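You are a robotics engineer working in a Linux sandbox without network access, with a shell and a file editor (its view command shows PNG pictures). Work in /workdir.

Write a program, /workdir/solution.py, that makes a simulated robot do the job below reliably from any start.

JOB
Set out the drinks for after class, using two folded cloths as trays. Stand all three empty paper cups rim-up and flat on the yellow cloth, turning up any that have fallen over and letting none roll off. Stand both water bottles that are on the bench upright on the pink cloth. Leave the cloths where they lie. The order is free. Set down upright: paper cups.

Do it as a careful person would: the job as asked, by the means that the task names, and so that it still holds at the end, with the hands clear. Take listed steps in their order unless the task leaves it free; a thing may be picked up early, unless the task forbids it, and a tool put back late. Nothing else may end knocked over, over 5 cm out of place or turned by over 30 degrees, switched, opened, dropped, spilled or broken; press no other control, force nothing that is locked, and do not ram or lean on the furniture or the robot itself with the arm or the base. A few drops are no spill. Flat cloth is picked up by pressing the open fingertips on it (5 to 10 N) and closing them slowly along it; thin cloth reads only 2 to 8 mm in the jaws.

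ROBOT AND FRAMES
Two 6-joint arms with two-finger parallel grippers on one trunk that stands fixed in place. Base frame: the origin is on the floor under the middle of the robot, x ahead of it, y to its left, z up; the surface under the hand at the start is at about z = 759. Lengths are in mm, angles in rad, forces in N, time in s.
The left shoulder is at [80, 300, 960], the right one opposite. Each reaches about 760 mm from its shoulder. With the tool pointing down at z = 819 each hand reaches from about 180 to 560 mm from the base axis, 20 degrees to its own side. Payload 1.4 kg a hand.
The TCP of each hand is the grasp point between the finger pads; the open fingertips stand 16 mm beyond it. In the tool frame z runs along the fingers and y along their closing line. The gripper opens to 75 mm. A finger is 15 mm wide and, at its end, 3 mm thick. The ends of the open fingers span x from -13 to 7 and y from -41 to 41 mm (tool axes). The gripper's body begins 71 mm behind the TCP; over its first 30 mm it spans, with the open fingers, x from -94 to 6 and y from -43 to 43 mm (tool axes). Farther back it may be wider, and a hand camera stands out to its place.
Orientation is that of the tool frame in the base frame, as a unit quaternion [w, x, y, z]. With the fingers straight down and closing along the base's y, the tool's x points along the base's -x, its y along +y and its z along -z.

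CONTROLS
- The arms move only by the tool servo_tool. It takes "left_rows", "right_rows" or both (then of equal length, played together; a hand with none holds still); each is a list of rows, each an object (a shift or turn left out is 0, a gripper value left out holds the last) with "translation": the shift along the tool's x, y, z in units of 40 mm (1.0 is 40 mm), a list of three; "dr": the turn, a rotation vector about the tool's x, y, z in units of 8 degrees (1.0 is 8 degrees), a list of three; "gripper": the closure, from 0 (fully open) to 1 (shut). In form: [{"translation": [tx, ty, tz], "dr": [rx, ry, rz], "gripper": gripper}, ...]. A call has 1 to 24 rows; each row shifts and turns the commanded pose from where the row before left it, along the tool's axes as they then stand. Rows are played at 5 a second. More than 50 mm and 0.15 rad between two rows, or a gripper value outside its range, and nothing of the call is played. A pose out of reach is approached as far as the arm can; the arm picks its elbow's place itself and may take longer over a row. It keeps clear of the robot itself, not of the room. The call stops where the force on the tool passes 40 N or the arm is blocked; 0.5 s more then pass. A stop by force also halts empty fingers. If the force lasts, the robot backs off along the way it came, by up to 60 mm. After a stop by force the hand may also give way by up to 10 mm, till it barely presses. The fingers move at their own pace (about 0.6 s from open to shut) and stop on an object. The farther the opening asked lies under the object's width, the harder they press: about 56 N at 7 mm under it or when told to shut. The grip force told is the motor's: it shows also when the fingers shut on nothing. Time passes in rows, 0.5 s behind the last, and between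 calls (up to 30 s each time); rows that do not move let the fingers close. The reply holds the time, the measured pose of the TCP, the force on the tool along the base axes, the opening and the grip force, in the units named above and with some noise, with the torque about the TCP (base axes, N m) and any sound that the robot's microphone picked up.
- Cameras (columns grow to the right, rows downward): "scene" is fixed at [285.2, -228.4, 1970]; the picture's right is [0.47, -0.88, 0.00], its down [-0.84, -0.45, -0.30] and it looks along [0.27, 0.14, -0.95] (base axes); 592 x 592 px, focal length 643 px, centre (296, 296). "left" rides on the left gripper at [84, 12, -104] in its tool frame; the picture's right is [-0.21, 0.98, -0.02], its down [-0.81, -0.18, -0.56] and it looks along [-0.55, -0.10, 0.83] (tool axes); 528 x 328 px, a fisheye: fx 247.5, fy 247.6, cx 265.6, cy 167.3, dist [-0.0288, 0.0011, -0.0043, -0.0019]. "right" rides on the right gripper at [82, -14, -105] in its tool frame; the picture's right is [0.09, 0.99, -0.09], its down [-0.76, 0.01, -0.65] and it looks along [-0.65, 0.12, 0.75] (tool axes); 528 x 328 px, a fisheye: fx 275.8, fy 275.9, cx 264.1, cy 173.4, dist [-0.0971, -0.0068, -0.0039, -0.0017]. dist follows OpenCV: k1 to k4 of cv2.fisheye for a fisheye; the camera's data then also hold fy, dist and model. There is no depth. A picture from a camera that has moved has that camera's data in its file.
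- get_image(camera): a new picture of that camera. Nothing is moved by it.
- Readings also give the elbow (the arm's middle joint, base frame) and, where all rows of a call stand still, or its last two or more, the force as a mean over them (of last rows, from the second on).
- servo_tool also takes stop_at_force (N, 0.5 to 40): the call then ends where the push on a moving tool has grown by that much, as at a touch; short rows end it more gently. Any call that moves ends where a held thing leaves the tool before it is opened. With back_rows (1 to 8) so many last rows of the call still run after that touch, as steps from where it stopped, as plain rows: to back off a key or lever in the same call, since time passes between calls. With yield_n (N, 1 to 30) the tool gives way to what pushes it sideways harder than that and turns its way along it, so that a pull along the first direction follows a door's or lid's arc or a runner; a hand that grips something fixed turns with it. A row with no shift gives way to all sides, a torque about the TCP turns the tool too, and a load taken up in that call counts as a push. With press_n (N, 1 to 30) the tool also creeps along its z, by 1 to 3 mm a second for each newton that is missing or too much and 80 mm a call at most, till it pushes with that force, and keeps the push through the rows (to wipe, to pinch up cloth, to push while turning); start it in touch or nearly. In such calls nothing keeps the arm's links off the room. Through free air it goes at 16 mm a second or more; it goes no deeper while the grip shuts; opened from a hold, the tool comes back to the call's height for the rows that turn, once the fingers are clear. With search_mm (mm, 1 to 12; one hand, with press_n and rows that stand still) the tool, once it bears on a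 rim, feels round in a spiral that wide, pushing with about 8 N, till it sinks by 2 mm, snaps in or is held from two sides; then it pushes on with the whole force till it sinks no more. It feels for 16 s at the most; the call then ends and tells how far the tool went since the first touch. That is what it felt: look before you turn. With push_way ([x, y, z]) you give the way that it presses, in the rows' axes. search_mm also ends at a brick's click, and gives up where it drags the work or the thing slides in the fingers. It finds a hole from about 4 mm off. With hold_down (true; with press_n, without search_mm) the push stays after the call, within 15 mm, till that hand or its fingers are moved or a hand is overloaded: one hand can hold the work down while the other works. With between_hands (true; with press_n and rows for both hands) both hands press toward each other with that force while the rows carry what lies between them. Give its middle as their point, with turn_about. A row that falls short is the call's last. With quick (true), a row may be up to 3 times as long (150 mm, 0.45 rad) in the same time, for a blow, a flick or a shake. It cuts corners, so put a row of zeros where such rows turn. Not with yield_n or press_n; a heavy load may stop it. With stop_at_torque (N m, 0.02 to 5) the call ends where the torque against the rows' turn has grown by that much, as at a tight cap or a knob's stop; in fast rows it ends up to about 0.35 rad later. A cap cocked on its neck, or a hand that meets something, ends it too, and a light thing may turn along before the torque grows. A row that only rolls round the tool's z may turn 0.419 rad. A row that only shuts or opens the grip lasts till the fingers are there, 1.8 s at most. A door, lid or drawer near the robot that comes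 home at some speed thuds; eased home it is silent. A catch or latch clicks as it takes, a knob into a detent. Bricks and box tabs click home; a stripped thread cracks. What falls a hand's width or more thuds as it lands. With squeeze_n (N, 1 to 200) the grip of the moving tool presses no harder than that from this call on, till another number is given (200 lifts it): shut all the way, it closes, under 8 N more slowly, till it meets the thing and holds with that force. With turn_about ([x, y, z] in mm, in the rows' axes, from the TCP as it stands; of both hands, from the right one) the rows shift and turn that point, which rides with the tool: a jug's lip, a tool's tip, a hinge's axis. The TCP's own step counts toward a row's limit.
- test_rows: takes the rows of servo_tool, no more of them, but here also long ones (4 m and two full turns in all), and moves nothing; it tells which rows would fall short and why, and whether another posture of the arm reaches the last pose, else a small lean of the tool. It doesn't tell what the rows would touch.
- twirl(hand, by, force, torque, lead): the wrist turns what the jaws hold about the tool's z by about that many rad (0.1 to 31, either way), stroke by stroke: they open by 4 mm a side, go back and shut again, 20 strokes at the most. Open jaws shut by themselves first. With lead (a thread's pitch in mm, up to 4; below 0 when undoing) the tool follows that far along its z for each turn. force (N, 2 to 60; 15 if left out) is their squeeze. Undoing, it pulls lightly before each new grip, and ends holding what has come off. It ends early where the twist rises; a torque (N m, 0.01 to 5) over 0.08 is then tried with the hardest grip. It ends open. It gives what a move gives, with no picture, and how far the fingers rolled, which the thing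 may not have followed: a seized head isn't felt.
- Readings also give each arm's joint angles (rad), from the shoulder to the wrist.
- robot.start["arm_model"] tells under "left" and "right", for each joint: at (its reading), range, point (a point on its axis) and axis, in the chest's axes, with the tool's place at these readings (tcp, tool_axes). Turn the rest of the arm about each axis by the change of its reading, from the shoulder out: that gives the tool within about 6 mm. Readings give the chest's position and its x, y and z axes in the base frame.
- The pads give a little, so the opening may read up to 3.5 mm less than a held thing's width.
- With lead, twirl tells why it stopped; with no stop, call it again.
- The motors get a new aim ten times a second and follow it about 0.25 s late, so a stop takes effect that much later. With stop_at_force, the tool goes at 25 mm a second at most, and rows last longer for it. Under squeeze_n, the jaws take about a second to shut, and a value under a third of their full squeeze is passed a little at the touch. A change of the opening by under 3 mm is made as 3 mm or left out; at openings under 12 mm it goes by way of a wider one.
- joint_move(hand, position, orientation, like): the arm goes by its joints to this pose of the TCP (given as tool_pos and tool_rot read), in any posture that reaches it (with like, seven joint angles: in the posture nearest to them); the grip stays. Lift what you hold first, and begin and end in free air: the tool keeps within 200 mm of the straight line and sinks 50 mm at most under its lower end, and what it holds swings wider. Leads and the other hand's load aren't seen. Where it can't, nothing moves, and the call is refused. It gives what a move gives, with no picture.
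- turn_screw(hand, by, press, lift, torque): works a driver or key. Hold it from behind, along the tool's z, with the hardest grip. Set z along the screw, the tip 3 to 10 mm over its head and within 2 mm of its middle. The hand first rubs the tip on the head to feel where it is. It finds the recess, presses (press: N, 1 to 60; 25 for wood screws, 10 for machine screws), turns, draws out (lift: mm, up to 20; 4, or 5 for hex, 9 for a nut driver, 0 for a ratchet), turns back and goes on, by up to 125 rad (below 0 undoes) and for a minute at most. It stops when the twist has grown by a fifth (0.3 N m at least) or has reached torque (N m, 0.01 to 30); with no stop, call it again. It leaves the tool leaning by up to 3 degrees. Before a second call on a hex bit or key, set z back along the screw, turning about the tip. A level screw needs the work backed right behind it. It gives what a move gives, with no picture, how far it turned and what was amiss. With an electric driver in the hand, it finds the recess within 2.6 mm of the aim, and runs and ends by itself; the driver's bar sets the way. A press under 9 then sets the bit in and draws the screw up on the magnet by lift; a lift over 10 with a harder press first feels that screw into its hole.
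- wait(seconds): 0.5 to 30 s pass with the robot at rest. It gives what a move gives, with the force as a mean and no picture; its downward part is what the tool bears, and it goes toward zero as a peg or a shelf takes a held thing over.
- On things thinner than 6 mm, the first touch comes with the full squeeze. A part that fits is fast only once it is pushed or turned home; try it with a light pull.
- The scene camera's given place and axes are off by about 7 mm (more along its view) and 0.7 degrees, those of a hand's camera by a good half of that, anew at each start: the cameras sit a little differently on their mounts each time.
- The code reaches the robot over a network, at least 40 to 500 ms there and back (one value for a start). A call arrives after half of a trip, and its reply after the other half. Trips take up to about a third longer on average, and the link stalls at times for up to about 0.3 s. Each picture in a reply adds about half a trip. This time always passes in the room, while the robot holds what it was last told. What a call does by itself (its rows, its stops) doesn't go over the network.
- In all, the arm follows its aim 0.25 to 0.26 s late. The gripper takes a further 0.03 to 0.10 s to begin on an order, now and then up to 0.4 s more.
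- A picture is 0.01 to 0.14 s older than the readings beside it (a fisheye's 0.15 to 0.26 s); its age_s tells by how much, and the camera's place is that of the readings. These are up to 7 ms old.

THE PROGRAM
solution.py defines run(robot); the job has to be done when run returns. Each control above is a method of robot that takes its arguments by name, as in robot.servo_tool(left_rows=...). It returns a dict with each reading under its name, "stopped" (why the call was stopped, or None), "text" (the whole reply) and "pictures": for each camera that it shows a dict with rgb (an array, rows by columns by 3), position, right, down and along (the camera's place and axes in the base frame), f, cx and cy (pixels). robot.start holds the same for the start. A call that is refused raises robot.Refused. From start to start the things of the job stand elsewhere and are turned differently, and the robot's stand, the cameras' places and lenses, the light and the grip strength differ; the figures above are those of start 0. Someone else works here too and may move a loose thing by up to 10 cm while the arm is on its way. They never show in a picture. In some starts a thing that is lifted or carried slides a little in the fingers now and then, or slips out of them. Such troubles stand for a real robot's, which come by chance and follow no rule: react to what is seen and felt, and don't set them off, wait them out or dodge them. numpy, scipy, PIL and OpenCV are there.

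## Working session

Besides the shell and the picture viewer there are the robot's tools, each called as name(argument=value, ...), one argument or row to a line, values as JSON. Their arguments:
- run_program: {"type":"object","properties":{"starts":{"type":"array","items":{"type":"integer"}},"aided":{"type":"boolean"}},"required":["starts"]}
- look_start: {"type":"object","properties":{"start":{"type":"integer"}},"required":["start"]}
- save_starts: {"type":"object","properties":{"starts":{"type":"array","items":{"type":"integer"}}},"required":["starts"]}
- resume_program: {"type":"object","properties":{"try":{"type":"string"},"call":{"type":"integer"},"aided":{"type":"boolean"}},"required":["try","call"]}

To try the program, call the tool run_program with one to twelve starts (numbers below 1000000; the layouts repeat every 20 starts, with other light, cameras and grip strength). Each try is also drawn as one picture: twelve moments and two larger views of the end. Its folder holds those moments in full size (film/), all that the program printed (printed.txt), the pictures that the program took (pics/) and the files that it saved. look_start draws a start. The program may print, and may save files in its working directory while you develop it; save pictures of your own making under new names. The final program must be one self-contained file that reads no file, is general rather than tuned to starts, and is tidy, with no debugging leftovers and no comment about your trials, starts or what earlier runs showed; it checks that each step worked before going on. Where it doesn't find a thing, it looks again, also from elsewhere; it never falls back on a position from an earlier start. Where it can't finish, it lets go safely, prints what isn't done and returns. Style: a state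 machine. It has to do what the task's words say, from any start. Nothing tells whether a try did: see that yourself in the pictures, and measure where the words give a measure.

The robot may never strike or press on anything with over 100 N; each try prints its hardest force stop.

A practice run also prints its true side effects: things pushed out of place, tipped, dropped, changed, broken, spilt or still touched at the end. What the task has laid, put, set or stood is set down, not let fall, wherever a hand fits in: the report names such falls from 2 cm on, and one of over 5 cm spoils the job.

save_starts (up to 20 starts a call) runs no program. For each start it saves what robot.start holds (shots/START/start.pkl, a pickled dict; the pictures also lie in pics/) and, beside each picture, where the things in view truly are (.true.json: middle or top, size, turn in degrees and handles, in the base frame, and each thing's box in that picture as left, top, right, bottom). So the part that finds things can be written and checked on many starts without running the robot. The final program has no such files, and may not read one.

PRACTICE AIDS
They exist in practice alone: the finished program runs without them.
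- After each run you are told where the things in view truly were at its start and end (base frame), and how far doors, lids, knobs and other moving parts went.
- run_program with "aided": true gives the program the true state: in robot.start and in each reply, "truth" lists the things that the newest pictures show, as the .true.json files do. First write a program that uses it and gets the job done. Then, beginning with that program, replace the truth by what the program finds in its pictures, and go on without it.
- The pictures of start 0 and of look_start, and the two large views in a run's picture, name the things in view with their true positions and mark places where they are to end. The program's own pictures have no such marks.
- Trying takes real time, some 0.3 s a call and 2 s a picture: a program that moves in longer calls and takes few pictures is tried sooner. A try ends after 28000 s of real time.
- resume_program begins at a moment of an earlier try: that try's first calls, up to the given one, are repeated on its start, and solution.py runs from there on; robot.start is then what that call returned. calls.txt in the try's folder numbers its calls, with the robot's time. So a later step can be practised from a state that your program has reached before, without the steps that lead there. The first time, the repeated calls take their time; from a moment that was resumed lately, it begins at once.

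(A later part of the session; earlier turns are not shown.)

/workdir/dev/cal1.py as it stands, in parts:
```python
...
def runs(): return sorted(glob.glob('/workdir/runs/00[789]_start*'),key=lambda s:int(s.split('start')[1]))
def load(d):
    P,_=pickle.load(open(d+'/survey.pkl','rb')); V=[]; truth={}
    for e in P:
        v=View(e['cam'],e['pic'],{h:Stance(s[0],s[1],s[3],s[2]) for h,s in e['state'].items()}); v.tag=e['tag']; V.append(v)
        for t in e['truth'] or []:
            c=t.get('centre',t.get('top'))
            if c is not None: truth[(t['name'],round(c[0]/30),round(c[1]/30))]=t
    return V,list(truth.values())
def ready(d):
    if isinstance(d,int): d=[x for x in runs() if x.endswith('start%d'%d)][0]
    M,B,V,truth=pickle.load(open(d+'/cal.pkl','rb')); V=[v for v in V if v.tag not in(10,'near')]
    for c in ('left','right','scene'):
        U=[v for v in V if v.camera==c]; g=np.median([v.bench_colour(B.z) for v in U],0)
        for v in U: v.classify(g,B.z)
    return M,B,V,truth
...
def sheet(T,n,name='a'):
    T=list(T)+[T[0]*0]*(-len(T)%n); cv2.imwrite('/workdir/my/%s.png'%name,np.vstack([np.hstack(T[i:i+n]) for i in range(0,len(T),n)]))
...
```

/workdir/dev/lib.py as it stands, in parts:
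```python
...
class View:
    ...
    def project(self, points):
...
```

```bash
cd /workdir && cat src/50_things.py dev/det1.py dev/cal1.py dev/devlib.py dev/tail_grip.py
```

```text
# ------------------------------------------------------------------ things

def evidence(rest, **by_colour):
    """A table of how much each colour speaks for a surface."""
    names = dict(dark=DARK, white=WHITE, kraft=KRAFT, blue=BLUE, motley=MOTLEY)
    table = np.full(8, float(rest))
    table[HIDDEN] = 0.0
    for name, value in by_colour.items():
        table[names[name]] = value
    return table


class Body:
    """A solid of revolution, from the middle of its foot along its axis."""

    def __init__(self, foot, axis, size):
        self.foot, self.axis, self.size = np.array(foot, float), unit(axis), np.array(size, float)
        self.heights, self.radii = self.profile(self.size)
        self.height = self.heights[-1]
        self.middle = self.foot + self.axis * self.height / 2
        self.tilt = angle_between(self.axis, UP)

    def moved(self, foot, axis):
        return type(self)(foot, axis, self.size)

    def carried(self, p, R):
        return self.moved(p + R @ self.foot, R @ self.axis)

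    def radius(self, height):
        return np.interp(height, self.heights, self.radii)

    def lowest(self):
        return self.foot[2] + np.min(self.heights * self.axis[2] - self.radii * norm(self.axis[:2]))

    def resting(self, xy, axis, z):
        """The same thing with its middle over xy, touching height z."""
        body = self.moved(np.r_[xy, 0] - axis * self.height / 2, axis)
        return body.moved(body.foot + UP * (z - body.lowest()), axis)

    def lying_axes(self, count):
        return ring(count) * np.cos(self.taper) + UP * np.sin(self.taper)

    def cylindrical(self, points):
        offset = points - self.foot
        height = offset @ self.axis
        return height, np.sqrt(np.maximum(np.sum(offset * offset, -1) - height * height, 0))

    def distance(self, points):
        height, out = self.cylindrical(points)
        side, end = out - self.radius(height), np.maximum(-height, height - self.height)
        return np.where((side > 0) & (end > 0), np.hypot(side, end), np.maximum(side, end))

    def shell(self, levels=5, count=12):
        """Points on rings round the outside."""
        heights = np.linspace(0, self.height, levels)[:, None, None]
        around = ring(count) @ frame_along(self.axis).T
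        return (self.foot + heights * self.axis + self.radius(heights) * around).reshape(-1, 3)

    def likeness(self, views, shifts=np.zeros((1, 3))):
        """For each shift: how well the colours fit (up to 1), and how much of it is in sight."""
        around = ring(12) @ frame_along(self.axis).T
        points, normals, tables = [], [], []
        for height, radius, facing, table in self.skin():
            points.append(self.foot + height * self.axis + radius * around)
            normals.append(facing * self.axis + (facing == 0) * around)
            tables += [table] * len(around)
        points, normals, tables = np.vstack(points), np.vstack(normals), np.array(tables)
        points, gained, seen = points + shifts[:, None], 0.0, 0.0
        for view in views:
            sight = view.p - points
            far = norm(sight)
            weight = (np.clip(3 * np.sum(sight * normals, -1) / far - 0.6, 0, 1)
                      * np.minimum(view.f[0] / far / 0.7, 1))
            colours = view.at(view.colours, view.project(points))
            gained += np.sum(weight * tables[np.arange(len(tables)), colours], -1)
            seen += np.sum(weight * tables.max(1) * (colours != HIDDEN), -1)
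        full = 0.3 * tables.max(1).sum()
        return gained / (seen + 1e-6), seen / full

    def outline(self, view):
        """Edges to be seen: mark, direction from the axis, tangent, outward way and kind."""
        marks, sight = self.marks(self.size), view.p - self.foot
        level = sight @ self.axis
        toward = unit(sight - level * self.axis)
        across, far = np.cross(self.axis, toward), max(sight @ toward, 1e-6)
        around = ring(28) @ np.array([toward, across, self.axis])
        edges = []
        for mark, (role, kind) in enumerate(self.ROLES):
            height, radius = marks[mark]
            grazing = (radius + np.tan(self.taper) * (level - height)) / far
            if role == "flank":
                for side in (-1, 1) if abs(grazing) < 0.97 else ():
                    out = grazing * toward + side * np.sqrt(1 - grazing ** 2) * across
                    edges.append((mark, out, self.axis + np.tan(self.taper) * out, out, kind))
                continue
            way = 1 if role in ("top", "band top") else -1
            if role.startswith("band"):
                shown = around @ toward > grazing + 0.35
            else:
                shown = (around @ toward > grazing) != (way * (level - height) > 0)
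            for out, tangent in zip(around[shown], np.cross(self.axis, around[shown])):
                outward = way * self.axis + (0 if role.startswith("band") else out)
                edges.append((mark, out, tangent, outward, kind))
        return [np.array(column) for column in zip(*edges)]

    def edge_points(self, marks, outs):
        heights, radii = self.marks(self.size)[marks].T
        outs = unit(outs - np.outer(outs @ self.axis, self.axis))
        return self.foot + heights[:, None] * self.axis + radii[:, None] * outs

    def find_edges(self, view, reach, others):
        """The planes through the camera on which edges are seen, near where they should be."""
        marks, outs, tangents, outward, kinds = self.outline(view)
        points = self.edge_points(marks, outs)
        uv, scale = view.project(points), view.f[0] / norm(points - view.p)
        along = unit(view.project(points + tangents) - uv)
        normal = along[:, ::-1] * [1, -1]
        normal *= np.sign(np.sum((view.project(points + outward) - uv) * normal, 1))[:, None]
        steps = np.linspace(-1, 1, 25)
        span = np.maximum(reach * scale, 2.5)
        line = uv[:, None] + (span[:, None] * steps)[..., None] * normal[:, None]
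        half = (np.maximum(span / 12, 1.2)[:, None] * normal)[:, None]
        change = 0.0
        for aside, side in itertools.product((-2, 0, 2), (-1, 1)):
            spots = line + side * half + (aside * scale[:, None] * along)[:, None]
            change += side / 3 * cv2.remap(view.tone, spots.astype(np.float32), None,
                                           cv2.INTER_LINEAR)
        strength = np.where(kinds[:, None] == 0, norm(change), kinds[:, None] * change[..., 1])
        clear = view.at(view.clear, line) > 0
        rows = np.arange(len(uv))
        best = np.argmax((clear * strength * np.exp(-0.7 * steps ** 2))[:, 1:-1], 1) + 1
        before, peak, after = (strength[rows, best + k] for k in (-1, 0, 1))
        offset = steps[best] + np.clip(vertex(before, peak, after), -1, 1) / 12
        found = uv + (span * offset)[:, None] * normal
        planes = unit(np.cross(view.rays(found), view.rays(found + along)))
        shown = clear[:, 9:16].all(1) & clear[rows, best - 1] & clear[rows, best + 1]
        ray = points[:, None] + unit(view.p - points)[:, None] * np.arange(10, 290, 18)[:, None]
        for other in others:
            shown &= other.distance(ray).min(1) > 2
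        sureness = np.clip(peak / 0.2 - 0.3, 0, 1) * (peak >= 0.9 * np.maximum(before, after))
        columns = marks, outs, planes, planes @ view.p, sureness, np.hypot(0.7, 0.6 / scale)
        return [column[shown] for column in columns]

    def fitted(self, views, others=(), ground=None, resize=False, slack=(20.0, 0.3),
               reaches=(11, 6, 3.5)):
        """The thing moved onto the edges in the views, and the share of its edges that fit."""
        sideways = frame_along(self.axis)[:, :2]
        spread = np.r_[[slack[0]] * 3, [slack[1]] * 2, self.SIZE_SPREAD if resize else []]

        def varied(x):
            x = x * spread
            axis = unit(self.axis + sideways @ x[3:5])
            return type(self)(self.middle + x[:3] - axis * self.height / 2, axis,
                              self.size + x[5:] if resize else self.size)

        def misses(x):
            body = varied(x)
            return np.r_[(np.sum(body.edge_points(marks, outs) * planes, 1) - levels) / blur,
                         0.0 if ground is None else 4 * (body.lowest() - ground)]

        x = np.zeros(len(spread))
        for reach in reaches:
            found = [varied(x).find_edges(view, reach, others) for view in views]
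            marks, outs, planes, levels, sureness, blur = map(np.concatenate, zip(*found))
            if len(marks) < 8:
                return self, 0.0
            start, first = x, misses(x)
            J = np.column_stack([misses(x + step) - first for step in 1e-3 * np.eye(len(x))]) * 1e3
            for scale in np.geomspace(reach, reach / 2.5, 6):
                miss = first + J @ (x - start)
                weight = np.r_[sureness / (1 + (miss[:-1] / scale) ** 2) ** 2, 1] / 8
                x = x - np.linalg.solve(J.T * weight @ J + np.eye(len(x)), J.T @ (weight * miss) + x)
        return varied(x), float(np.mean(sureness * (np.abs(miss[:-1]) < 1.6)))


class Cup(Body):
    """Size: height, radius at the foot and at the mouth, and the sleeve's ends as shares."""

    NAME, CLOTH, COUNT, WEIGHT = "cup", YELLOW, 3, 0.0
    SIZE, SIZE_SPREAD, LIP = (112, 30, 44, 0.2, 0.79), (10, 4, 4, 0.03, 0.03), 1.5
    ROLES = ([("foot", 0), ("top", 0), ("band foot", -1), ("band top", -1)]
             + [("flank", 0)] * 8)

    @property
    def taper(self):
        return np.arctan((self.size[2] - self.size[1]) / self.size[0])

    def profile(self, size):
        return np.array([0, size[0]]), np.array([size[1], size[2] + self.LIP])

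    def wall(self, height):
        return self.size[1] + height * np.tan(self.taper)

    def marks(self, size):
        heights = size[0] * np.r_[0, 1, size[3:5], np.linspace(0.08, 0.9, 8)]
        return np.column_stack([heights, self.wall(heights) + self.LIP * (heights == size[0])])

    def skin(self):
        white, kraft = evidence(-0.6, white=1), evidence(-0.8, kraft=1.5, motley=0.3)
        inside = evidence(-0.6, white=0.5, dark=-0.4)
        bands = (0.1, white), (0.3, kraft), (0.69, kraft), (0.9, white)
        return ([(share * self.height, self.wall(share * self.height), 0, table)
                 for share, table in bands]
                + [(self.height, 0.8 * self.size[2], 1, inside), (0, 0.7 * self.size[1], -1, inside)])

    def resting_axes(self):
        return [UP, -UP, *self.lying_axes(24)]


class Bottle(Body):
    """Size: height, and the radius of the cap."""

    NAME, CLOTH, COUNT, WEIGHT = "bottle", PINK, 2, 4.0
    SIZE, SIZE_SPREAD = (216, 15.7), (8, 1)
    ROLES = ([("top", 1), ("flank", 1), ("flank", 1), ("flank", 1)]
             + [("flank", 0)] * 4)
    taper = 0.0

    def profile(self, size):
        return (size[0] * np.array([0, 0.625, 0.86, 1]),
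                size[1] * np.array([2.05, 2.05, 1, 1]))

    def marks(self, size):
        heights = size[0] * np.array([1, 0.985, 0.96, 0.935, 0.47, 0.42, 0.37, 0.32])
        return np.column_stack([heights, self.radius(heights)])

    def skin(self):
        cap, label = evidence(-1, blue=1), evidence(-0.3, white=0.6, blue=0.6)
        height, radius = self.size
        return [(height, 0.5 * radius, 1, cap), (0.96 * height, 0.8 * radius, 0, cap),
                (0.41 * height, 1.9 * radius, 0, label),
                (0.97 * height, 2.4 * radius, 1, evidence(0, blue=-1))]

    def resting_axes(self):
        return [UP, *self.lying_axes(48)]


def colour_share(views, points, wanted, against):
    """How often points show a wanted colour, of the views that show it or one against it."""
    good, total = np.zeros(points.shape[:-1]), np.full(points.shape[:-1], 0.3)
    for view in views:
        colours = view.at(view.colours, view.project(points))
        weight = np.minimum(view.f[0] / norm(points - view.p), 1.0) ** 2
        good += weight * np.isin(colours, wanted)
        total += weight * np.isin(colours, wanted + against)
    return good / total


def level_grid(low, high, step, z):
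    x, y = np.meshgrid(np.arange(low[0], high[0], step), np.arange(low[1], high[1], step))
    return np.dstack([x, y, np.full(x.shape, float(z))])


WORK_AREA = np.array([220.0, -680.0]), np.array([960.0, 680.0])


def find_bodies(model, views, ground, others=(), resize=False):
    """The things like `model` that the views show, the surest first.

    `ground` gives the height of what a thing would rest on at a place."""
    grid = level_grid(*WORK_AREA, 8.0, 0).reshape(-1, 3)
    grid[:, 2] = ground(grid)
    anything = [DARK, WHITE, KRAFT, BLUE, YELLOW, PINK, MOTLEY]
    guesses, spots = [], {}
    for axis in model.resting_axes():
        body = model.resting(np.zeros(2), axis, 0)
        key = body.middle if isinstance(body, Cup) else body.foot + 0.96 * body.height * axis
        level = round(key[2])
        if level not in spots:
            share = colour_share(views, grid + level * UP,
                                 [KRAFT, MOTLEY] if isinstance(body, Cup) else [BLUE], anything)
            if isinstance(body, Cup):
                share *= colour_share(views, grid + level * UP, [KRAFT, MOTLEY, WHITE], anything) * 4
            spots[level] = grid[np.argsort(-share)[:min(500, np.sum(share > 0.3))]]
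        shifts = spots[level] - key * [1, 1, 0]
        likeness, seen = body.likeness(views, shifts)
        guesses += [(score, body, shift)
                    for score, shift in zip(likeness * seen / (seen + 1), shifts) if score > 0.15]
    found, tried = [], []
    for score, body, shift in sorted(guesses, key=lambda guess: -guess[0]):
        if len(found) == model.COUNT or len(tried) > 8:
            break
        if (any(norm(body.middle + shift - middle) < 20 for middle in tried)
                or any(other.distance(body.middle + shift) < 22 for other in [*found, *others])):
            continue
        body = body.moved(body.foot + shift, body.axis)
        tried.append(body.middle)
        body, share = body.fitted(views, [*found, *others], body.lowest(), resize)
        log('   guess', body.NAME, score, body.likeness(views), share, body.middle, body.tilt / DEG, body.size)  #DEV
        if share > 0.25 and body.likeness(views)[0][0] > 0.25:
            found.append(body)
    return found
import sys; sys.path.insert(0,'/workdir/dev')
from cal1 import *
for d in runs():
    if len(sys.argv)>1 and d.split('start')[1] not in sys.argv[1:]: continue
    M,B,V,truth=ready(d); t0=time.time(); g=lambda p:B.z
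    print(d)
    bo=find_bodies(Bottle(UP,UP,Bottle.SIZE),V,g,(),True); cu=find_bodies(Cup(UP,UP,Cup.SIZE),V,g,bo,True)
    print(' %.1fs'%(time.time()-t0),[(t['centre'],t['tilt'],t['size']) for t in truth if t['name']=='paper cup'])
import sys,glob,time; sys.path.insert(0,'/workdir/dev')
from lib import *
def runs(): return sorted(glob.glob('/workdir/runs/00[789]_start*'),key=lambda s:int(s.split('start')[1]))
def load(d):
    P,_=pickle.load(open(d+'/survey.pkl','rb')); V=[]; truth={}
    for e in P:
        v=View(e['cam'],e['pic'],{h:Stance(s[0],s[1],s[3],s[2]) for h,s in e['state'].items()}); v.tag=e['tag']; V.append(v)
        for t in e['truth'] or []:
            c=t.get('centre',t.get('top'))
            if c is not None: truth[(t['name'],round(c[0]/30),round(c[1]/30))]=t
    return V,list(truth.values())
def ready(d):
    if isinstance(d,int): d=[x for x in runs() if x.endswith('start%d'%d)][0]
    M,B,V,truth=pickle.load(open(d+'/cal.pkl','rb')); V=[v for v in V if v.tag not in(10,'near')]
    for c in ('left','right','scene'):
        U=[v for v in V if v.camera==c]; g=np.median([v.bench_colour(B.z) for v in U],0)
        for v in U: v.classify(g,B.z)
    return M,B,V,truth
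PAL=np.array([[0,0,0],[70,70,70],[255,255,255],[60,140,220],[255,80,0],[0,255,255],[200,120,255],[0,0,200]],np.uint8)
def sheet(T,n,name='a'):
    T=list(T)+[T[0]*0]*(-len(T)%n); cv2.imwrite('/workdir/my/%s.png'%name,np.vstack([np.hstack(T[i:i+n]) for i in range(0,len(T),n)]))
if __name__=='__main__':
    for d in runs():
        if len(sys.argv)>1 and d.split('start')[1] not in sys.argv[1:]: continue
        V,truth=load(d); t0=time.time(); DEVLOG['quiet']=len(sys.argv)==1
        M={h:ArmModel(h,[v for v in V if v.camera==h][0].mount) for h in HANDS}; B=Bench(M,759.)
        S=[v for v in V if v.camera in HANDS and v.tag not in (10,'near')]
        ok=B.calibrate(S)
        tz=[t['foot_top_z'][0] for t in truth if t['name']=='water bottle']
        print(d.split('/')[-1],'%.1fs'%(time.time()-t0),round(ok,2),'z',round(B.z,1),tz[:1],'jit',np.abs(B.jit).max().round(1))
        DEVLOG['quiet']=False
        for v in V:
            if v.tag in ('near','scene'): v.ok=B.locate(v); v.ok or print('   FAIL',v.tag)
        pickle.dump((M,B,V,truth),open(d+'/cal.pkl','wb'))
# ---- dev helpers
import pickle, time as _time
np.set_printoptions(suppress=True, linewidth=200, precision=2)
DEVLOG = {'f': None, 'rec': [], 'pics': [], 't': 0, 'quiet': False}
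def log(*a):
    if DEVLOG['quiet']: return
    print(f"[{DEVLOG['t']:.0f}]", *[np.round(x, 2) if isinstance(x, (float, np.floating)) else x for x in a], file=DEVLOG['f'], flush=True)
def trace(kind, arm, x):
    if kind == 'servo':
        DEVLOG['t'] = x['time_s']
        extra = [l for l in x['text'].split('\n') if not l.startswith(('left_', 'right_', 'time_s', 'chest')) and 'joints allow' not in l]
        if extra or x['stopped']: log('  reply:', x['stopped'], extra)
        DEVLOG['rec'].append((kind, arm.hand, x['time_s'], arm.aim.copy(), arm.q.copy(), arm.way.copy(), arm.load, arm.force, arm.width, x[arm.hand + '_grip_force']))
    else:
        DEVLOG['rec'].append((kind, arm.hand, DEVLOG['t'], np.array(x), arm.q.copy()))
POSES=[[-0.03, 0.22, 1.33, 1.45, 0.03, 0.0],[0.51, 0.33, 1.45, 1.45, -0.74, -0.9],[0.44, 0.12, 1.75, 1.08, -0.72, -1.9],[0.29, 0.88, 0.64, 1.37, -0.8, -1.9],
[-0.16, 0.67, 0.99, 0.89, -0.54, -1.9],[-0.28, 0.38, 1.43, 1.07, -0.71, -1.9],[-0.59, 0.43, 1.03, 1.45, 0.07, 0.0],[-0.8, 0.62, 0.97, 1.45, 0.7, 1.0],
[-0.42, 0.61, 1.11, 0.8, 0.51, 1.9],[0.21, 0.61, 0.77, 1.45, -0.11, 1.5],[0.25, 0.0, 1.54, 1.45, -0.1, 1.0]]
def TR(y,p,r=0): return turn(2,y*DEG)@turn(1,(90+p)*DEG)@turn(2,r*DEG)
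def gq():
    qr=ik('right',np.array([490,-80,1100.]),TR(70,5))
    L=[]
    for y,p,rs in((0,0,(-110,-90,-70,-45,-20,0,20,45,70,90,110)),(0,70,(110,90,60,30,0,-30,-60,-90,-110)),(-55,10,(-90,0,90)),(35,0,(90,0,-90))):
        for r in rs:
            R=TR(y,p,r); L.append(ik('left',np.array([540,140,1170.])+R@[44,0,60],R))
    return qr,L
def run(robot):
    DEVLOG['f']=open('log.txt','w')
    arms={h:Arm(robot,h) for h in HANDS}; P=[]
    def keep(c,pic,tag,truth): P.append(dict(cam=c,tag=tag,pic=pic,state={h:(a.q.copy(),a.play.copy(),a.width,a.load) for h,a in arms.items()},truth=truth))
    def shot(c,tag):
        r=robot.wait(seconds=0.5)
        for a in arms.values(): a.read(r)
        r=robot.get_image(camera=c); keep(c,r['pictures'][c],tag,r.get('truth'))
    for h,a in arms.items():
        p,R=fk(h,a.q); a.follow([ik(h,p+[-15,0,100],R),mirrored(h,POSES[-1])]); a.anchor()
    for h,a in arms.items():
        for i,q in enumerate(POSES):
            q=mirrored(h,q); mid=(a.q+q)/2; mid[1]-=0.08
            a.follow([mid,q],36)
            shot(h,i)
    qr,L=gq(); l,r=arms['left'],arms['right']
    r.follow([qr]); l.follow([[1.3,0,1.54,1.45,0,0]]); shot('right','bg'); l.follow([POSES[-1]])
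    for q in L: l.follow([q]); shot('right','grip')
    for w in (30,0):
        l.jaws(w)
        for k in (1,5,9,12,15,18): l.follow([L[k]]); shot('right','grip')
        l.follow([L[5]]); shot('left','own')
    pickle.dump((P,DEVLOG['rec']),open('survey.pkl','wb'))
```

View /workdir/start0/pics/000_scene.png

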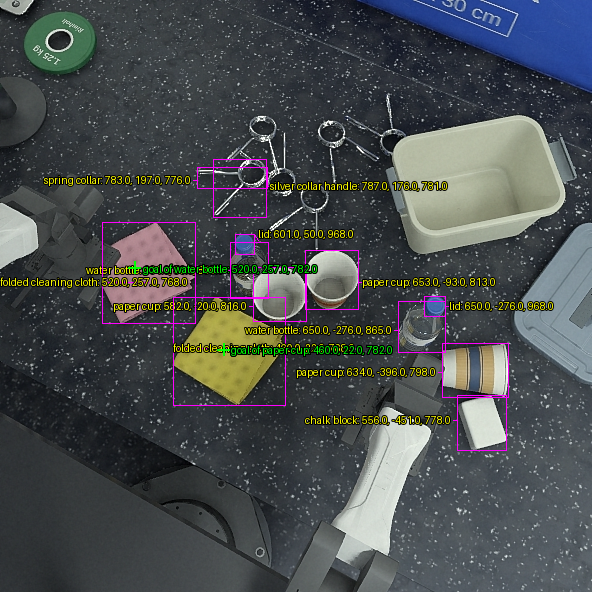

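```bash
cd /workdir && python3 - <<'E'
import sys; sys.path.insert(0,'dev')
from cal1 import *
for d in runs():
    M,B,V,truth=pickle.load(open(d+'/cal.pkl','rb'))
    print(d.split('/')[-1],'z%.0f'%B.z)
    for t in truth:
        if t['name'] in('paper cup','water bottle') or 'cloth' in t['name']:
            c=t.get('centre',t.get('top'))
            print('   ',t['name'][:12],[round(x) for x in c],t.get('tilt'),t.get('yaw',t.get('turn')),end=';')
    print()
print(truth)
E
```

```text
007_start0 z759
    paper cup [582, -20, 816] 6 87.0;    folded clean [460, 22, 768] None None;    paper cup [634, -396, 798] 82 18.0;    paper cup [653, -93, 813] 0 178.0;    water bottle [601, 50, 865] 0 80.0;    folded clean [520, 257, 768] None None;    water bottle [650, -276, 865] 0 143.0;
008_start1 z762
    paper cup [545, 320, 800] 82 73.0;    folded clean [384, 350, 770] None None;    paper cup [567, -121, 800] 82 76.0;    paper cup [694, 39, 819] 0 77.0;    water bottle [627, 261, 867] 0 13.0;    folded clean [438, -28, 770] None None;    water bottle [681, -143, 867] 0 -138.0;
008_start2 z757
    paper cup [675, 181, 793] 83 8.0;    folded clean [438, 408, 765] None None;    paper cup [614, -279, 793] 83 48.0;    paper cup [602, -5, 813] 0 -2.0;    water bottle [562, 224, 862] 0 84.0;    folded clean [444, 2, 765] None None;    water bottle [504, -176, 862] 0 46.0;
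009_start3 z769
    paper cup [710, 18, 809] 82 58.0;    folded clean [430, -4, 778] None None;    paper cup [512, -319, 809] 82 -23.0;    paper cup [658, -145, 825] 0 -155.0;    water bottle [645, 83, 875] 0 106.0;    folded clean [443, 350, 778] None None;    water bottle [536, -231, 875] 0 -42.0;
008_start4 z768
    paper cup [532, 184, 808] 81 -98.0;    folded clean [405, -23, 777] None None;    paper cup [741, -182, 807] 82 -137.0;    paper cup [658, -15, 821] 0 168.0;    water bottle [633, 156, 874] 0 84.0;    folded clean [472, 404, 777] None None;    water bottle [660, -120, 874] 0 -3.0;
008_start5 z753
    paper cup [696, -5, 790] 82 -9.0;    folded clean [335, -134, 763] None None;    paper cup [454, -131, 806] 0 -129.0;    paper cup [639, -152, 806] 0 -147.0;    water bottle [588, 17, 860] 0 -73.0;    folded clean [407, 342, 763] None None;    water bottle [501, -204, 860] 0 -126.0;
008_start6 z761
    paper cup [689, 104, 819] 0 -115.0;    folded clean [514, 318, 769] None None;    paper cup [504, -246, 904] 54 167.0;    paper cup [559, -188, 820] 1 -144.0;    water bottle [612, 63, 866] 0 -117.0;    folded clean [360, -76, 769] None None;    water bottle [421, -298, 866] 0 178.0;
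008_start7 z759
    paper cup [677, -124, 798] 82 23.0;    folded clean [444, -172, 769] None None;    paper cup [741, -241, 812] 0 17.0;    paper cup [613, -166, 812] 0 87.0;    water bottle [622, 9, 866] 0 178.0;    folded clean [434, 355, 769] None None;    water bottle [712, -314, 866] 0 94.0;
008_start8 z759
    paper cup [625, 137, 794] 83 -115.0;    folded clean [396, -7, 768] None None;    paper cup [776, -117, 794] 83 -30.0;    paper cup [742, -32, 818] 0 66.0;    water bottle [726, 112, 865] 0 -4.0;    folded clean [527, 341, 768] None None;    water bottle [729, -231, 865] 0 100.0;
008_start9 z753
    paper cup [566, 345, 791] 83 54.0;    folded clean [345, 411, 763] None None;    paper cup [743, -114, 792] 82 -168.0;    paper cup [672, 120, 810] 0 -128.0;    water bottle [651, 309, 860] 0 16.0;    folded clean [392, 94, 763] None None;    water bottle [670, -20, 860] 0 -7.0;
009_start10 z770
    paper cup [711, 223, 808] 82 8.0;    folded clean [448, -15, 779] None None;    paper cup [625, -138, 807] 82 -120.0;    paper cup [678, 28, 823] 0 -55.0;    water bottle [721, 134, 876] 0 -76.0;    folded clean [418, 233, 779] None None;    water bottle [698, -188, 876] 0 -95.0;
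008_start11 z751
    paper cup [620, 285, 789] 82 -16.0;    folded clean [463, 407, 760] None None;    paper cup [438, -82, 789] 82 -82.0;    paper cup [626, 36, 806] 0 87.0;    water bottle [670, 133, 857] 0 -73.0;    folded clean [439, 78, 760] None None;    water bottle [527, -71, 857] 0 -65.0;
009_start12 z758
    paper cup [683, 227, 792] 83 72.0;    folded clean [395, 33, 767] None None;    paper cup [692, -189, 793] 82 66.0;    paper cup [620, 59, 811] 0 -59.0;    water bottle [626, 295, 864] 0 126.0;    folded clean [417, 286, 767] None None;    water bottle [593, -214, 864] 0 101.0;
008_start13 z769
    paper cup [729, 231, 826] 0 174.0;    folded clean [446, 27, 779] None None;    paper cup [458, -136, 804] 83 -149.0;    paper cup [724, 23, 825] 0 -21.0;    water bottle [653, 250, 876] 0 167.0;    folded clean [481, 360, 779] None None;    water bottle [503, -215, 876] 0 -146.0;
008_start14 z754
    paper cup [686, 258, 814] 0 -100.0;    folded clean [457, 36, 764] None None;    paper cup [650, -244, 818] 7 -76.0;    paper cup [673, -47, 814] 0 130.0;    water bottle [659, 183, 861] 0 -84.0;    folded clean [440, 325, 764] None None;    water bottle [678, -182, 861] 0 -71.0;
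008_start15 z760
    paper cup [480, 152, 795] 83 43.0;    folded clean [339, -18, 769] None None;    paper cup [592, -198, 795] 83 76.0;    paper cup [638, -66, 820] 0 -69.0;    water bottle [596, 70, 866] 0 -20.0;    folded clean [323, 412, 769] None None;    water bottle [503, -165, 866] 0 137.0;
009_start16 z762
    paper cup [550, 122, 802] 82 -13.0;    folded clean [409, -89, 772] None None;    paper cup [697, -377, 802] 82 -108.0;    paper cup [623, -37, 817] 0 -52.0;    water bottle [639, 140, 869] 0 -11.0;    folded clean [402, 215, 772] None None;    water bottle [617, -283, 869] 0 121.0;
009_start17 z758
    paper cup [544, 397, 797] 82 81.0;    folded clean [370, 24, 767] None None;    paper cup [546, -72, 797] 82 -158.0;    paper cup [658, 22, 814] 0 60.0;    water bottle [628, 337, 864] 0 43.0;    folded clean [327, 419, 767] None None;    water bottle [517, -167, 864] 0 180.0;
009_start19 z768
    paper cup [678, 78, 807] 82 -76.0;    folded clean [416, -65, 777] None None;    paper cup [624, -313, 807] 82 -27.0;    paper cup [702, -43, 823] 0 -92.0;    water bottle [755, 155, 874] 0 -4.0;    folded clean [543, 348, 777] None None;    water bottle [717, -284, 874] 0 -31.0;
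007_start38 z762
    paper cup [817, 92, 799] 83 -71.0;    folded clean [562, 232, 771] None None;    paper cup [453, -370, 799] 83 -46.0;    paper cup [613, -186, 821] 0 67.0;    water bottle [731, 53, 868] 0 -109.0;    folded clean [378, -39, 771] None None;    water bottle [553, -256, 868] 0 -34.0;
[{'name': 'paper cup', 'centre': [817.0, 92.0, 799.0], 'size': [92.0, 90.0, 120.0], 'yaw': -71.0, 'tilt': 83, 'foot_top_z': [730.0, 869.0]}, {'name': 'folded cleaning cloth', 'centre': [562.0, 232.0, 771.0], 'corners': [[653.0, 167.0, 775.0], [615.0, 330.0, 774.0], [471.0, 297.0, 775.0], [508.0, 134.0, 774.0]], 'top_z': 781.0}, {'name': 'paper cup', 'centre': [453.0, -370.0, 799.0], 'size': [92.0, 90.0, 120.0], 'yaw': -46.0, 'tilt': 83, 'foot_top_z': [743.0, 855.0]}, {'name': 'paper cup', 'centre': [613.0, -186.0, 821.0], 'size': [92.0, 90.0, 120.0], 'yaw': 67.0, 'tilt': 0, 'foot_top_z': [761.0, 882.0]}, {'name': 'water bottle', 'centre': [731.0, 53.0, 868.0], 'size': [64.0, 64.0, 213.0], 'yaw': -109.0, 'tilt': 0, 'foot_top_z': [761.0, 974.0]}, {'name': 'folded cleaning cloth', 'centre': [378.0, -39.0, 771.0], 'corners': [[415.0, -145.0, 775.0], [478.0, 10.0, 774.0], [341.0, 66.0, 775.0], [278.0, -89.0, 774.0]], 'top_z': 781.0}, {'name': 'water bottle', 'centre': [553.0, -256.0, 868.0], 'size': [64.0, 64.0, 213.0], 'yaw': -34.0, 'tilt': 0, 'foot_top_z': [761.0, 974.0]}, {'name': 'chalk block', 'centre': [340.0, -355.0, 804.0], 'size': [60.0, 85.0, 40.0], 'yaw': -22.0, 'tilt': 90, 'foot_top_z': [761.0, 846.0]}, {'name': 'lid', 'centre': [553.0, -256.0, 971.0], 'size': [32.0, 32.0, 13.0], 'yaw': -34.0, 'tilt': 0, 'foot_top_z': [965.0, 978.0]}, {'name': 'storage box', 'centre': [656.0, -432.0, 840.0], 'size': [306.0, 205.0, 158.0], 'yaw': 72.0, 'tilt': 0, 'foot_top_z': [761.0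, 919.0], 'handles': [[563.0, -402.0, 913.0], [749.0, -461.0, 913.0]]}, {'name': 'cream box front latch', 'centre': [704.0, -283.0, 913.0], 'handles': [[704.0, -283.0, 925.0]], 'moves': 'turns', 'axis': [-0.95, 0.3, 0.0], 'pivot': [702.0, -289.0, 898.0], 'now': 30.0, 'shut_open': [0.0, 100.0]}, {'name': 'grey lid handle', 'centre': [382.0, -628.0, 778.0], 'handles': [[382.0, -628.0, 779.0]], 'moves': 'slides', 'axis': [0.0, 0.0, 1.0], 'now': -0.0, 'shut_open': [0.0, 12.0]}, {'name': 'box lid', 'centre': [382.0, -628.0, 772.0], 'size': [294.0, 212.0, 22.0], 'yaw': -80.0, 'tilt': 0, 'foot_top_z': [761.0, 783.0], 'handles': [[478.0, -612.0, 772.0], [287.0, -645.0, 772.0]]}, {'name': 'cream box rear latch', 'centre': [606.0, -589.0, 903.0], 'handles': [[603.0, -597.0, 910.0]], 'moves': 'turns', 'axis': [0.95, -0.3, 0.0], 'pivot': [611.0, -574.0, 898.0], 'now': 80.0, 'shut_open': [0.0, 100.0]}, {'name': 'sponge', 'centre': [126.0, -560.0, 777.0], 'corners': [[172.0, -589.0, 790.0], [170.0, -529.0, 764.0], [80.0, -532.0, 764.0], [82.0, -592.0, 778.0]], 'top_z': 793.0}, {'name': 'silver collar handle', 'centre': [754.0, -196.0, 773.0], 'handles': [[677.0, -193.0, 774.0]], 'moves': 'turns', 'axis': [0.0, 0.03, -1.0], 'pivot': [772.0, -210.0, 771.0], 'now': -0.0, 'shut_open': [0.0, 42.0]}, {'name': 'lid', 'centre': [731.0, 53.0, 971.0], 'size': [32.0, 32.0, 13.0], 'yaw': -109.0, 'tilt': 0, 'foot_top_z': [965.0, 978.0]}, {'name': 'silver collar handle', 'centre': [803.0, -74.0, 783.0], 'handles': [[776.0, -2.0, 772.0]], 'moves': 'turns', 'axis': [0.0, -0.14, -0.99], 'pivot': [796.0, -96.0, 784.0], 'now': -0.0, 'shut_open': [0.0, 42.0]}, {'name': 'spring collar', 'centre': [819.0, -61.0, 777.0], 'size': [136.0, 84.0, 19.0], 'yaw': 75.0, 'tilt': 8, 'foot_top_z': [757.0, 798.0]}, {'name':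 'nail brush', 'centre': [209.0, -730.0, 778.0], 'size': [95.0, 36.0, 34.0], 'yaw': -19.0, 'tilt': 0, 'foot_top_z': [761.0, 795.0]}, {'name': 'spring collar', 'centre': [747.0, -175.0, 770.0], 'size': [136.0, 84.0, 19.0], 'yaw': 143.0, 'tilt': 2, 'foot_top_z': [759.0, 782.0]}, {'name': 'silver collar handle', 'centre': [848.0, -130.0, 774.0], 'handles': [[903.0, -77.0, 770.0]], 'moves': 'turns', 'axis': [-0.01, -0.04, -1.0], 'pivot': [825.0, -134.0, 772.0], 'now': -0.1, 'shut_open': [0.0, 42.0]}, {'name': 'spring collar', 'centre': [867.0, -140.0, 770.0], 'size': [136.0, 84.0, 19.0], 'yaw': 9.0, 'tilt': 3, 'foot_top_z': [758.0, 783.0]}, {'name': 'plate post', 'centre': [1052.0, 413.0, 846.0], 'size': [176.0, 176.0, 170.0], 'yaw': -84.0, 'tilt': 0, 'foot_top_z': [761.0, 931.0]}]
```

```bash
cd /workdir && python3 - <<'E'
import sys; sys.path.insert(0,'dev')
from cal1 import *
M,B,V,truth=ready(6)
print([ (t['centre'],t['tilt'],t['foot_top_z']) for t in truth if t['name']=='paper cup'])
T=[]
for v in V:
    uv=v.project(np.array([504,-246,880.]))
    if 60<uv[0]<v.size[0]-60 and 60<uv[1]<v.size[1]-60:
        im=cv2.getRectSubPix(v.rgb[...,::-1].copy(),(220,220),tuple(uv)); T.append(cv2.resize(im,(330,330)))
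print(len(T)); sheet(T[:12],4)
E
```

```text
[([689.0, 104.0, 819.0], 0, [760.0, 879.0]), ([504.0, -246.0, 904.0], 54, [817.0, 990.0]), ([559.0, -188.0, 820.0], 1, [760.0, 880.0])]
9
```

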